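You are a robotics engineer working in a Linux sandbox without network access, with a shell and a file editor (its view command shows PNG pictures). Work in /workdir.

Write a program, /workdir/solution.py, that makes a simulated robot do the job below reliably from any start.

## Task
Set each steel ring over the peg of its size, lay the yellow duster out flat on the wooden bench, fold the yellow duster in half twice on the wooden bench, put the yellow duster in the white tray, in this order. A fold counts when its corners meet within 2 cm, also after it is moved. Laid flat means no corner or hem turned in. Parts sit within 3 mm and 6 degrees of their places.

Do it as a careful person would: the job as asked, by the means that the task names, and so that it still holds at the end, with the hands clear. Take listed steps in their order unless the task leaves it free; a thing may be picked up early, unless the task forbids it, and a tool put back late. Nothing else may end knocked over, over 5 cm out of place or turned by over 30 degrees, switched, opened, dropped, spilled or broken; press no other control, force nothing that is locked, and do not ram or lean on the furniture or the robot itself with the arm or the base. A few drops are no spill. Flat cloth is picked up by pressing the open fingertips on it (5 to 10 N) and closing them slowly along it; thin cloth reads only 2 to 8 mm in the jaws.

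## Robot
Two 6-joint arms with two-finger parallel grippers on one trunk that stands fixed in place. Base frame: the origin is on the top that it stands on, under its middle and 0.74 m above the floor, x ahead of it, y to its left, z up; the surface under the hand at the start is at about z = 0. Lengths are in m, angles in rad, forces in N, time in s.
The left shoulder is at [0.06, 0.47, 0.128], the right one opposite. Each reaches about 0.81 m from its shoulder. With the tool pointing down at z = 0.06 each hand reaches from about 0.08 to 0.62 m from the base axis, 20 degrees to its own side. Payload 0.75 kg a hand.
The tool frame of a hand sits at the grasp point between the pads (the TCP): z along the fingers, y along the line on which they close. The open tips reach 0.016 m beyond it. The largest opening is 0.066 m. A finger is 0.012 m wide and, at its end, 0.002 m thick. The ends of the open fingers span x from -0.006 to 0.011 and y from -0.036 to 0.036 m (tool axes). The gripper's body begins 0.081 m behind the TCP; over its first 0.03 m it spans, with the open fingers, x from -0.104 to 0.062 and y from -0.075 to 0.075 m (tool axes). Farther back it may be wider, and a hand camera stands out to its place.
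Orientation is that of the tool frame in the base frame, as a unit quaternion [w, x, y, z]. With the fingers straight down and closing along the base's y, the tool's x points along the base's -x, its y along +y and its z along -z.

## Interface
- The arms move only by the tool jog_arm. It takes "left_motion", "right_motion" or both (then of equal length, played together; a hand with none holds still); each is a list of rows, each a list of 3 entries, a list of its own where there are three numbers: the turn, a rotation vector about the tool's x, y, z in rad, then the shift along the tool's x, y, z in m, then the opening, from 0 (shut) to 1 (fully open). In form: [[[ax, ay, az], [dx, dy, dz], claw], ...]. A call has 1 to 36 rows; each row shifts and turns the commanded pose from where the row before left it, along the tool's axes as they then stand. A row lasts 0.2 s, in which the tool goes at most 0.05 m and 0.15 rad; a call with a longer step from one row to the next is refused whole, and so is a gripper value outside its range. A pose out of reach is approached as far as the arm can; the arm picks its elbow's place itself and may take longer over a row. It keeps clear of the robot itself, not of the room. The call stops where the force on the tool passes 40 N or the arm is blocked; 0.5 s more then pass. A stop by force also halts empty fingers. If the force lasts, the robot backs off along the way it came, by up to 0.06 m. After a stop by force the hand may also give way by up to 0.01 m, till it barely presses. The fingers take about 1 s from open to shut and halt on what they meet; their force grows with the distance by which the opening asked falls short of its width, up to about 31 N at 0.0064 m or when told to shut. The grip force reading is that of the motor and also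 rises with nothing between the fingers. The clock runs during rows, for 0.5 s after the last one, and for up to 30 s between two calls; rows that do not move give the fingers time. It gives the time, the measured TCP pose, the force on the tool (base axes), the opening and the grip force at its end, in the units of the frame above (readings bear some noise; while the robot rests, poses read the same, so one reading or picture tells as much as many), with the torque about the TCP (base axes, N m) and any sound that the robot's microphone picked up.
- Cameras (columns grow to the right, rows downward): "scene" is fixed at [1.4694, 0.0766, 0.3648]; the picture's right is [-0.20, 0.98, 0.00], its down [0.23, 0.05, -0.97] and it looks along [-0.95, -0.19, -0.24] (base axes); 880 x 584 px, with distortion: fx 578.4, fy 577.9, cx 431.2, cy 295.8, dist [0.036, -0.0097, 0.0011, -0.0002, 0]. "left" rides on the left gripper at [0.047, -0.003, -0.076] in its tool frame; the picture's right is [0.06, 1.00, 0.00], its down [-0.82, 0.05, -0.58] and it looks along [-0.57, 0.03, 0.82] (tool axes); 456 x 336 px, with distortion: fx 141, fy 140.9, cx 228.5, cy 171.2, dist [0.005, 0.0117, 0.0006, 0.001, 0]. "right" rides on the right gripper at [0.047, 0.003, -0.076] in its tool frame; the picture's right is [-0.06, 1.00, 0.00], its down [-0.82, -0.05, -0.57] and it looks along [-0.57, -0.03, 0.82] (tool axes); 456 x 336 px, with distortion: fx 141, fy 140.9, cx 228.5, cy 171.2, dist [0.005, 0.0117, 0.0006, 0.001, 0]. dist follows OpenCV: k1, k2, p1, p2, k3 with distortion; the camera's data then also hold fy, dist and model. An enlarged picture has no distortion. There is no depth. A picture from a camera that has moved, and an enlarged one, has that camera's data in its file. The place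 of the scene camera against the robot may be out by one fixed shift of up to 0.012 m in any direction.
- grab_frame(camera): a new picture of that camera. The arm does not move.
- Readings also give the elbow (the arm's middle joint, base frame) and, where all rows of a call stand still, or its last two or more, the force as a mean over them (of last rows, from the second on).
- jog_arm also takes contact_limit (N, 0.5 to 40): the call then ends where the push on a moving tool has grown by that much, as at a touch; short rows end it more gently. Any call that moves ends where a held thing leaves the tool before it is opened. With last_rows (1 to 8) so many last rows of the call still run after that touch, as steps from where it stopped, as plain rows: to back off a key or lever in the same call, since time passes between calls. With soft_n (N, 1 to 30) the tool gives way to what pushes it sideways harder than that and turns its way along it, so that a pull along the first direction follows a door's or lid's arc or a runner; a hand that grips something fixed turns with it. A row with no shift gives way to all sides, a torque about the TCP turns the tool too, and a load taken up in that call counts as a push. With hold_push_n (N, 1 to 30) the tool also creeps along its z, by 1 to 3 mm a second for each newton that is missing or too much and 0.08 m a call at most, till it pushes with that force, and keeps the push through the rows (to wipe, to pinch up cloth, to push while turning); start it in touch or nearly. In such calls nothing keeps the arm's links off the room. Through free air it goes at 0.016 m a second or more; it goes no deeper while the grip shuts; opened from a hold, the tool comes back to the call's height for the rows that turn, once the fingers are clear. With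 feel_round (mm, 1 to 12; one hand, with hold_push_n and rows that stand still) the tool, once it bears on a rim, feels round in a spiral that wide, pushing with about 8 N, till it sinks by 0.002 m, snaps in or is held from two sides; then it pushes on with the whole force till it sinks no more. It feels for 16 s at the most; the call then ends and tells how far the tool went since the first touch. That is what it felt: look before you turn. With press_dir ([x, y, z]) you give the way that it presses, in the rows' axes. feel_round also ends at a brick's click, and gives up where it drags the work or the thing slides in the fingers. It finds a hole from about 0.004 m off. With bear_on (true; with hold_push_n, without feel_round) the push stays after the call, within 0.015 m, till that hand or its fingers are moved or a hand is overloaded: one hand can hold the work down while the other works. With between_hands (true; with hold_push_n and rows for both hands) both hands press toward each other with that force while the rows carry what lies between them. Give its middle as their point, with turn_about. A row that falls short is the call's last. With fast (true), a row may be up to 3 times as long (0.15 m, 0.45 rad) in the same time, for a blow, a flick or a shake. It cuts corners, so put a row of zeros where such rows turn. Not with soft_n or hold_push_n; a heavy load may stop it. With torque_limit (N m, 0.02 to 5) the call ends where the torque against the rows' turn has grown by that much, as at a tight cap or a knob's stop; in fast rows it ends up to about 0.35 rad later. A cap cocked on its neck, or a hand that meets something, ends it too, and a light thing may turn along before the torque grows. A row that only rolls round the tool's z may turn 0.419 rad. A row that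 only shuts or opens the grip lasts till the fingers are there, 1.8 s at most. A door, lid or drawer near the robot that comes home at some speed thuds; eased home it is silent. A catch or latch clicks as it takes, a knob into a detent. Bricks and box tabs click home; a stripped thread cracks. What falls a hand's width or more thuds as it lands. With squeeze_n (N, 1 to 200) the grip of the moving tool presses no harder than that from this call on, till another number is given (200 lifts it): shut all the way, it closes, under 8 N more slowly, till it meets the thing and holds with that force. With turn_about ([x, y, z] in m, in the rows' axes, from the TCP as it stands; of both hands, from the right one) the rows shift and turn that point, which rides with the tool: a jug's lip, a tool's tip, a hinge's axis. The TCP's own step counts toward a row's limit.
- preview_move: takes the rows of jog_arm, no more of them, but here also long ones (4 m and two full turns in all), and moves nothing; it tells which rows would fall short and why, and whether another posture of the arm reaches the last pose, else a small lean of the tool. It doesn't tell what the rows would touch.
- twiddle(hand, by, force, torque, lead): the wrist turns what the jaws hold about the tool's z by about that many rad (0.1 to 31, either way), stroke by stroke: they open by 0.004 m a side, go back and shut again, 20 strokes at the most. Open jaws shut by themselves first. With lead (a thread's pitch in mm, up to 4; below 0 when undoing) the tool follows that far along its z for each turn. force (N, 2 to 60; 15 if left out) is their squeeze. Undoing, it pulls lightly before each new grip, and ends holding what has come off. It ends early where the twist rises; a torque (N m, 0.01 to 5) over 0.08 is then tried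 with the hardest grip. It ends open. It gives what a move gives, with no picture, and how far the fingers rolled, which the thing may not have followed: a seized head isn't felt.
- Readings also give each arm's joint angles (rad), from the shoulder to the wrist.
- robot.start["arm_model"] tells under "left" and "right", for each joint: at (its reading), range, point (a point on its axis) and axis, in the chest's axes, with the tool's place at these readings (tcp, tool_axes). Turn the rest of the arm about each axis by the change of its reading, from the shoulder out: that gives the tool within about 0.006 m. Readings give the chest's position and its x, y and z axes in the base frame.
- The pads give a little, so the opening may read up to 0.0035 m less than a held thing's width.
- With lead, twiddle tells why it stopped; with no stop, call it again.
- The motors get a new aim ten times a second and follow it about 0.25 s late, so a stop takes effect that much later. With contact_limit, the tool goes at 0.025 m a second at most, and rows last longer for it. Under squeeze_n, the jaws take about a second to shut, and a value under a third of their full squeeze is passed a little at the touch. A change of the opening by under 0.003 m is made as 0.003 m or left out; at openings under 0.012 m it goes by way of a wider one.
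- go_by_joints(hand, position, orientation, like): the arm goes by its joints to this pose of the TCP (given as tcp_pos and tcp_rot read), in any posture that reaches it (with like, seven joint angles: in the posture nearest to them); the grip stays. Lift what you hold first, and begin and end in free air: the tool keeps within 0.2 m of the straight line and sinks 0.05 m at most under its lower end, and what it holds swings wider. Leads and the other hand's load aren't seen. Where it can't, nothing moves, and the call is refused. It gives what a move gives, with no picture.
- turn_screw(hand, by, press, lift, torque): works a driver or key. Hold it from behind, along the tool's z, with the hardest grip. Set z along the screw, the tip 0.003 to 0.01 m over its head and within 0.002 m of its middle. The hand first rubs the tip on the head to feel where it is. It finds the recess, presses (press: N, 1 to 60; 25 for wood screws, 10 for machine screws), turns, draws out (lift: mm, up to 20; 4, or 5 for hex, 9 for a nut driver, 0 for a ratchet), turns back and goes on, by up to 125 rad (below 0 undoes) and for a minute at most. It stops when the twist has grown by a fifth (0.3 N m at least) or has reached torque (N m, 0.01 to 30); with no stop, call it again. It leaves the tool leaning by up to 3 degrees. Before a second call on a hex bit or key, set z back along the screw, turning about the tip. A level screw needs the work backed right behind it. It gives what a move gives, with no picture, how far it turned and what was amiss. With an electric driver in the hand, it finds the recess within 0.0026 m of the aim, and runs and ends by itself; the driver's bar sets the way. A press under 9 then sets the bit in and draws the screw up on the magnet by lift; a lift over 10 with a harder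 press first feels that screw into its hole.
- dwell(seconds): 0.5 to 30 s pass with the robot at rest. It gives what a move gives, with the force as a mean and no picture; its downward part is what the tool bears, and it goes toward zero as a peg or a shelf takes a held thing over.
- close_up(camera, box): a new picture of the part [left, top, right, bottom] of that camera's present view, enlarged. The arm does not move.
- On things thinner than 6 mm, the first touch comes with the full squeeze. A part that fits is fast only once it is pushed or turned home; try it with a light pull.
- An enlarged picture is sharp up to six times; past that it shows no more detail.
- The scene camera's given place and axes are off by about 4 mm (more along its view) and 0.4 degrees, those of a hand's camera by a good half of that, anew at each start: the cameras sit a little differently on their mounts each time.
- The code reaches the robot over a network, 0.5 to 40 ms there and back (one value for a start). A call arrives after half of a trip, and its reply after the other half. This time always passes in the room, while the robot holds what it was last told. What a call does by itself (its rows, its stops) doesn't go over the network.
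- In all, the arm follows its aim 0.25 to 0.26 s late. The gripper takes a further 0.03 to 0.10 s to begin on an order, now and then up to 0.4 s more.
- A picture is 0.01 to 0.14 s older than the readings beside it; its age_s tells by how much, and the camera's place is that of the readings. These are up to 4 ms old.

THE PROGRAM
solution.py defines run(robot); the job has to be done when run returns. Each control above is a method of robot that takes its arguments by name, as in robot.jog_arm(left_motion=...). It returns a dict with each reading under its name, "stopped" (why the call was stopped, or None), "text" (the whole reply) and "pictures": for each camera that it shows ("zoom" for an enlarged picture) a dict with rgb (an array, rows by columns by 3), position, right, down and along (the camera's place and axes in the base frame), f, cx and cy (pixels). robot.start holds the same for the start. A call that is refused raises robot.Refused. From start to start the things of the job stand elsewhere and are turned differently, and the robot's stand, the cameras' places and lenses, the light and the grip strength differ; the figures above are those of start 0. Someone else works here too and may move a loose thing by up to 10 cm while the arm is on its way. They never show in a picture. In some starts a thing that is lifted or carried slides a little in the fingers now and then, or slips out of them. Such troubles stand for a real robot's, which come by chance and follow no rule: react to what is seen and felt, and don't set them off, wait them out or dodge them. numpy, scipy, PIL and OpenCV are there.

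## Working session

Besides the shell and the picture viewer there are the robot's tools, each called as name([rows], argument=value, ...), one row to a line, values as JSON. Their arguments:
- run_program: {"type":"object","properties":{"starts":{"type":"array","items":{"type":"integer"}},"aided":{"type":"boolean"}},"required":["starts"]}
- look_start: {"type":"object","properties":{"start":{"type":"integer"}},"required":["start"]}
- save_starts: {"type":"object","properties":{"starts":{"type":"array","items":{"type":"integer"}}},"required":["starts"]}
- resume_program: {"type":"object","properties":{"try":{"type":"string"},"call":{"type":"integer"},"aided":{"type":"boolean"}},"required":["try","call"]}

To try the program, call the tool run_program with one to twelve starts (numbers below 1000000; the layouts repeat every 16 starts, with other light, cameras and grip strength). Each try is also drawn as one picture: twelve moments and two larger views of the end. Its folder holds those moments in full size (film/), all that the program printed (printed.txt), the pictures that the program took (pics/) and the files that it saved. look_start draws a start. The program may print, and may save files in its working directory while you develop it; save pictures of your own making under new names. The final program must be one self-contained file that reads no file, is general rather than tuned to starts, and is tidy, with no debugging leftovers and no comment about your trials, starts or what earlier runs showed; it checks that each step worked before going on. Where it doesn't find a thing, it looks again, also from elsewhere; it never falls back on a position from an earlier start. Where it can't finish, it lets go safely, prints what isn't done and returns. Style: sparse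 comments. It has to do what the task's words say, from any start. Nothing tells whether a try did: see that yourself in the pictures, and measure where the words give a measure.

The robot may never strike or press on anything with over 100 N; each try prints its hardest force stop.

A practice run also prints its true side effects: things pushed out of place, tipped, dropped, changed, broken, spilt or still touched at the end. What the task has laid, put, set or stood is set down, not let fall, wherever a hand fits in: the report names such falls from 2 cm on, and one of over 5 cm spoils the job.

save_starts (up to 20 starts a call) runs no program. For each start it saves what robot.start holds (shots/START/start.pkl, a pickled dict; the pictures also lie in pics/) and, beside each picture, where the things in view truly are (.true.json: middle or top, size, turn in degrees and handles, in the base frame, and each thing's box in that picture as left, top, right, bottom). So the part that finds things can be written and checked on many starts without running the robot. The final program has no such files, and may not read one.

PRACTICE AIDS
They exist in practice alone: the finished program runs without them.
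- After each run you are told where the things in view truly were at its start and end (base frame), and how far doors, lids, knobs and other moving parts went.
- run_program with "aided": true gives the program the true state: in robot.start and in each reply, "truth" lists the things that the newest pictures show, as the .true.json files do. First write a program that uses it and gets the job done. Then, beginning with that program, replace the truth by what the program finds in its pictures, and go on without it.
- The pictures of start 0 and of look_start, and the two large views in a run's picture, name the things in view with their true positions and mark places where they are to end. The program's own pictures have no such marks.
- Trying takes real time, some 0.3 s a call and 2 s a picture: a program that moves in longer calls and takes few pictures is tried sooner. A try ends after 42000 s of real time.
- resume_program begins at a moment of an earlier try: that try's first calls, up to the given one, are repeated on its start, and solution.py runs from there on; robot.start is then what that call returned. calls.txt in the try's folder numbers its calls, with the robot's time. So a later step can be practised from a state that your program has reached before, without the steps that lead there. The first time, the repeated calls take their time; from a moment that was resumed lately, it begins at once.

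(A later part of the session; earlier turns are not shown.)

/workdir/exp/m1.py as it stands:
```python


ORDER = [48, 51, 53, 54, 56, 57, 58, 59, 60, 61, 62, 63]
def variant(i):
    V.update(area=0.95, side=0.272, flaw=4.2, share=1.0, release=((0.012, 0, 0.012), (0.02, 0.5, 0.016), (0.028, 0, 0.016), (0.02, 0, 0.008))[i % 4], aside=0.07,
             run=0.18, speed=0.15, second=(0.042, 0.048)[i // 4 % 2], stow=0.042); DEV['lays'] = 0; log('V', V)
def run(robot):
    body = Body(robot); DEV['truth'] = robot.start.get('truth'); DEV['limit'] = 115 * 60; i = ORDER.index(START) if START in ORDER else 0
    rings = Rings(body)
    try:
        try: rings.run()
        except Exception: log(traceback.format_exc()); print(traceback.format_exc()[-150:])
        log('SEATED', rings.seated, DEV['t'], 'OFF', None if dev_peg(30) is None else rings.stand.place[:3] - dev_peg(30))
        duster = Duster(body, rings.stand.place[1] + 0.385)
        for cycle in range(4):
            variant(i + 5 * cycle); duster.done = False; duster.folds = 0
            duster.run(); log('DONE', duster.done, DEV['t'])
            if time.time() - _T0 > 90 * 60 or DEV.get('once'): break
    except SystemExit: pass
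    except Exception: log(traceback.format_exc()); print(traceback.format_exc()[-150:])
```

```bash
cd /workdir; wc -l src/*.py exp/m1.py; cat src/core.py
```

```text
   372 src/cloth.py
   323 src/core.py
   152 src/core_old.py
   273 src/core_v1.py
    96 src/dev.py
   356 src/rings.py
   312 src/rings_v1.py
   300 src/see.py
   151 src/see_old.py
   291 src/see_v1.py
   136 src/sheet.py
    20 exp/m1.py
  2782 total
from contextlib import contextmanager, suppress
from itertools import permutations

import cv2
import numpy as np
from scipy.ndimage import gaussian_filter1d, maximum_filter
from scipy.optimize import least_squares
from scipy.spatial.transform import Rotation

UP = np.array([0.0, 0.0, 1.0])
DOWN = np.diag([-1.0, 1.0, -1.0])
TIP = 0.016
JAW = 0.066
UPPER_ARM, FOREARM, WRIST = 0.306, 0.3, 0.2
# Expected errors of an arm: six joint offsets, its base's shift, its camera's turn and shift.
ARM_ERRORS = np.r_[[0.011] * 3, [0.035] * 3, [0.004] * 3, [0.005] * 3, [0.002] * 3]
# How far each joint rests from its command: by its load, and to either side by its friction.
SAG = np.array([0.0, 0.018, 0.003, 0.0, 0.004, 0.002])
PLAY = np.array([0.007, 0.022, 0.025, 0.02, 0.014, 0.013])


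class Trouble(Exception):
    """A step could not be done."""


def turn(vector):
    return Rotation.from_rotvec(vector).as_matrix()


def turn_of(matrix):
    return Rotation.from_matrix(matrix).as_rotvec()


def norm(v):
    return np.linalg.norm(v, axis=-1)


def unit(v):
    return v / np.maximum(norm(v), 1e-9)[..., None]


def limited(v, length):
    return v * length / max(length, norm(v))


def wrap(angle):
    return (angle + np.pi) % (2 * np.pi) - np.pi


def heading(v):
    return np.arctan2(v[1], v[0])


def level(angle):
    return np.array([np.cos(angle), np.sin(angle), 0.0])


def at(point, z):
    return np.array([point[0], point[1], z])


def moved(pose, shift):
    return np.r_[pose[:3] + shift, pose[3:]]


def axes_of(pose):
    """Tool axes of a pose [x, y, z, yaw, tilt, roll]; tilt points the fingers ahead."""
    return Rotation.from_euler("ZYX", [pose[3], -pose[4], pose[5]]).as_matrix() @ DOWN


def eye(distance, angle=0.09):
    """A point in the hand camera's clear view, in tool axes."""
    return np.array([0.047 - distance * np.sin(angle), 0.0, distance * np.cos(angle) - 0.076])


class Hand:
    """One arm. Poses are true ones; `errors` ties them to what the motors read."""

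    def __init__(self, side, start):
        self.side = side
        self.sign = 1 if side == "left" else -1
        self.shoulder = np.array(start["chest position"]) + start["arm_model"][side]["point"][1]
        self.errors = np.zeros(len(ARM_ERRORS))
        self.read(start)
        self.sent = self.reading
        self.home = [*self.angles[:6], 0.0]
        self.adrift = False
        self.grip = 1.0
        self.lens = start["pictures"][side]
        pos, rot = self.reading
        axes = np.c_[self.lens["right"], self.lens["down"], self.lens["along"]]
        self.mount = (self.lens["position"] - pos) @ rot, Rotation.from_matrix(rot.T @ axes).as_matrix()

    def read(self, reply):
        w, x, y, z = reply[self.side + "_tcp_rot"]
        self.reading = np.array(reply[self.side + "_tcp_pos"]), Rotation.from_quat([x, y, z, w]).as_matrix()
        self.force = np.array(reply[self.side + "_force"])
        self.width = reply[self.side + "_width"]
        self.angles = reply[self.side + "_joint angles"]

    def joints(self, pos, rot):
        """Points and axes of the six joints."""
        wrist = pos - WRIST * rot[:, 2]
        span = wrist - self.shoulder
        side = level(heading(span) + np.pi / 2)
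        lift = np.arccos(min(1.0, (UPPER_ARM ** 2 + span @ span - FOREARM ** 2) / (2 * UPPER_ARM * norm(span))))
        elbow = self.shoulder + UPPER_ARM * turn(-lift * side) @ unit(span)
        fore = unit(wrist - elbow)
        return (np.array([self.shoulder, self.shoulder, elbow, wrist, wrist, wrist]),
                np.array([UP, side, side, fore, unit(np.cross(fore, rot[:, 2])), rot[:, 2]]))

    def true(self, pos, rot):
        points, axes = self.joints(pos, rot)
        shifted = pos
        for point, axis, offset in zip(points[::-1], axes[::-1], self.errors[5::-1]):
            swing = turn(axis * offset)
            shifted, rot = point + swing @ (shifted - point), swing @ rot
        return shifted + self.errors[6:9], rot

    def as_read(self, pose):
        wanted = axes_of(pose)
        pos, rot = pose[:3], wanted
        for _ in range(3):
            true_pos, true_rot = self.true(pos, rot)
            pos, rot = pos + pose[:3] - true_pos, wanted @ true_rot.T @ rot
        return pos, rot

    def pose_of(self, reading):
        pos, rot = self.true(*reading)
        yaw, pitch, roll = Rotation.from_matrix(rot @ DOWN).as_euler("ZYX")
        return np.r_[pos, self.bearing(pos) + wrap(yaw - self.bearing(pos)), -pitch, roll]

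    @property
    def now(self):
        return self.pose_of(self.reading)

    @property
    def aim(self):
        return self.pose_of(self.sent)

    @property
    def tips(self):
        pos, rot = self.true(*self.reading)
        return pos + TIP * rot[:, 2]

    @property
    def rest(self):
        return self.pose(np.array([0.3, 0.33 * self.sign, 0.23]))

    def camera(self, reading):
        pos, rot = self.true(*reading)
        return pos + rot @ (self.mount[0] + self.errors[12:]), rot @ turn(self.errors[9:12]) @ self.mount[1]

    def bearing(self, point):
        return heading(np.asarray(point)[:2] - self.shoulder[:2])

    def reaches(self, pose, spare=0.012):
        pos, rot = self.as_read(pose)
        points, axes = self.joints(pos, rot)
        return (norm(points[3] - self.shoulder) < UPPER_ARM + FOREARM - spare
                and points[2, 2] - self.shoulder[2] > 0.048 + spare
                and axes[3] @ axes[5] > np.cos(2.19 - 6 * spare))

    def pose(self, point, yaw=None, tilt=0.0, spot=(0.0, 0.0, 0.0), spare=0.012, roll=0.0, loose=False):
        """A pose with the tool's spot at the point, tilted (if loose, also rolled) as far as the reach needs."""
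        bearing = self.bearing(point)
        yaw = bearing if yaw is None else bearing + wrap(yaw - bearing)
        way = level(bearing - yaw)[:2] if loose else np.array([np.sign(np.cos(bearing - yaw)), 0.0])
        for extra in np.arange(0, 1.3, 0.04):
            pose = np.r_[point, yaw, np.array([tilt, roll]) + extra * way]
            pose[:3] -= axes_of(pose) @ spot
            if self.reaches(pose, spare):
                return pose
        raise Trouble(f"the {self.side} hand does not reach {np.round(point, 2)}")

    def rates(self, pose):
        """Change of the pose with each joint."""
        points, axes = self.joints(*self.as_read(pose))
        angles = np.c_[UP, -level(pose[3] + np.pi / 2), -axes_of(pose)[:, 0]]
        return np.r_[np.cross(axes, pose[:3] - points).T, np.linalg.solve(angles, axes.T)]

    def row(self, pose, grip):
        """The row from the commanded pose to this one, drawn in where it lies beyond the arm's length."""
        last_pos, last_rot = self.sent
        pos, rot = self.as_read(pose)
        span = pos - WRIST * rot[:, 2] - self.shoulder
        furthest = np.sqrt(max(0.01, (UPPER_ARM + FOREARM - 0.0015) ** 2 - span[2] ** 2))
        pos = pos - max(0.0, norm(span[:2]) - furthest) * level(heading(span))
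        swing, step = limited(turn_of(last_rot.T @ rot), 0.149), limited((pos - last_pos) @ last_rot, 0.0495)
        self.sent, self.grip = (last_pos + last_rot @ step, last_rot @ turn(swing)), float(grip)
        return [swing.tolist(), step.tolist(), self.grip]


class Body:
    """Moves the hands, keeps track of their commanded poses and takes their pictures."""

    def __init__(self, robot):
        self.robot = robot
        self.left = Hand("left", robot.start)
        self.right = Hand("right", robot.start)
        self.hands = (self.left, self.right)

    def other(self, hand):
        return self.right if hand is self.left else self.left

    def note(self, reply):
        for hand in self.hands:
            hand.read(reply)
        return reply

    def play(self, tracks, **options):
        """Runs {hand: [(pose, grip), ...]}, a row an entry. False if it did not run as asked."""
        for first in range(0, len(next(iter(tracks.values()))), 36):
            rows = {hand.side + "_motion": [hand.row(*step) for step in track[first:first + 36]]
                    for hand, track in tracks.items()}
            try:
                reply = self.note(self.robot.jog_arm(**rows, **options))
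            except self.robot.Refused as refusal:
                for hand in tracks:
                    hand.sent, hand.adrift = hand.reading, True
                raise Trouble(f"a move was refused: {refusal}") from None
            dev_note(self, reply, rows, options)  # dev
            if reply["stopped"] or "out of reach" in reply["text"]:
                lost = [hand for hand in tracks if reply["stopped"] or norm((hand.now - hand.aim)[:3]) > 0.03]
                for hand in tracks:
                    hand.adrift = True
                    hand.sent = hand.reading if hand in lost else hand.sent
                if lost:
                    return False
        return True

    def anchor(self, hand, pose, like):
        """Goes by the joints, which also makes the arm's commanded pose known again after a stop."""
        pos, rot = hand.as_read(pose)
        orientation = np.roll(Rotation.from_matrix(rot).as_quat(), 1).tolist()
        with suppress(self.robot.Refused):
            reply = self.note(self.robot.go_by_joints(hand=hand.side, position=pos.tolist(), orientation=orientation, like=like))
            hand.sent, hand.adrift = (pos, rot), False
            dev_note(self, reply)  # dev

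    def move(self, goals, speed=0.22, grip=None, hold=0, **options):
        """Moves {hand: pose or list of poses} together on straight legs."""
        paths = {hand: np.vstack([hand.aim, poses]) for hand, poses in goals.items()}
        tracks = {hand: [] for hand in goals}
        for leg in range(1, len(next(iter(paths.values())))):
            steps = [path[leg] - path[leg - 1] for path in paths.values()]
            rows = int(max(max(norm(step[:3]) / (0.2 * speed), norm(step[3:]) / 0.125) for step in steps)) + 1
            for hand, path in paths.items():
                opening = hand.grip if grip is None else min(1.0, grip / JAW)
                tracks[hand] += [(pose, opening) for pose in np.linspace(path[leg - 1], path[leg], rows + 1)[1:]]
        return self.play({hand: track + track[-1:] * hold for hand, track in tracks.items()}, **options)

    def shift(self, hand, shift, **options):
        return self.move({hand: moved(hand.aim, shift)}, **options)

    def rise(self, hand, z):
        """Goes straight up until the readings show the height."""
        for _ in range(3):
            if hand.now[2] < z:
                self.shift(hand, (z + 0.015 - hand.now[2]) * UP, speed=0.1)

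    def travel(self, goals, height=0.09, **options):
        """Goes to {hand: pose} at no less than the height, and makes up for a stop on the way."""
        def raised(pose):
            return moved(pose, max(0.0, height - pose[2]) * UP)

        for _ in range(3):
            for hand in goals:
                if abs(hand.angles[4]) > 2.3 or hand.angles[5] < 0:
                    log('UNWIND', hand.side, hand.angles)  # dev
                    self.anchor(hand, hand.pose(at(hand.shoulder + 0.4 * level(hand.bearing(hand.now)), 0.24)), hand.home)
            legs = {hand: [raised(hand.aim), raised(goal), goal] for hand, goal in goals.items()}
            self.move(legs, **options)
            if all(norm((hand.now - goal)[:3]) < 0.03 for hand, goal in goals.items()):
                for hand, goal in goals.items():
                    if hand.adrift and goal[2] > 0.085:
                        self.anchor(hand, goal, hand.angles)
                return
            for hand in goals:
                hand.sent, hand.adrift = hand.reading, True
        raise Trouble("an arm is held up")

    def alone(self, hand, goal, height, **options):
        """Travels with one hand while the other gets out of the way."""
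        other = self.other(hand)
        if other.sign * other.aim[1] > 0.3:
            self.travel({hand: goal}, height, **options)
        elif hand.width < hand.grip * JAW + 0.005:
            self.travel({other: other.rest, hand: goal}, height, **options)
        else:
            self.travel({other: other.rest})
            self.travel({hand: goal}, height, **options)

    def ease(self, goals, tolerance, **options):
        """Comes down on {hand: pose} with each joint's friction taken up the way that a further descent needs."""
        leads, backs = {}, {}
        for hand, goal in goals.items():
            rates = hand.rates(goal)
            sinking = np.linalg.solve(rates, [0, 0, -1, 0, 0, 0])
            ways = np.where(sinking < -0.1, -1.0, 1.0)
            leads[hand] = rates @ (ways * PLAY - SAG)
            backs[hand] = -rates @ (2.4 * ways * PLAY + 0.006 * sinking)
        for _ in range(3):
            self.move({hand: [goal + leads[hand] + share * backs[hand] for share in (1.2, 0.25)]
                       for hand, goal in goals.items()}, speed=0.14, **options)
            self.move({hand: goal + hand.aim - hand.now for hand, goal in goals.items()}, speed=0.05)
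            leads = {hand: hand.aim - hand.now for hand in goals}
            for hand, goal in goals.items(): log('   ease', (hand.now - goal) * 1000)  # dev
            if all(norm((hand.now - goal)[:3] * [1, 1, 0.3]) < tolerance for hand, goal in goals.items()):
                return True
        return False

    def picture(self, hand, point, zoom):
        """An enlarged picture from the hand's camera, centred on the point as far as it can be."""
        pos, rot = hand.camera(hand.reading)
        local = (point - pos) @ rot
        size = np.array(hand.lens["rgb"].shape[1::-1])
        middle = hand.lens["f"] * local[:2] / max(local[2], 0.01) + [hand.lens["cx"], hand.lens["cy"]]
        corner = np.clip(middle - size / zoom / 2, 0, size - size / zoom)
        box = np.r_[corner, corner + size / zoom].astype(int).tolist()
        reply = self.robot.close_up(camera=hand.side, box=box)
        dev_pic(reply, hand.side, box, self)  # dev
        return View(reply["pictures"]["zoom"], hand)
```

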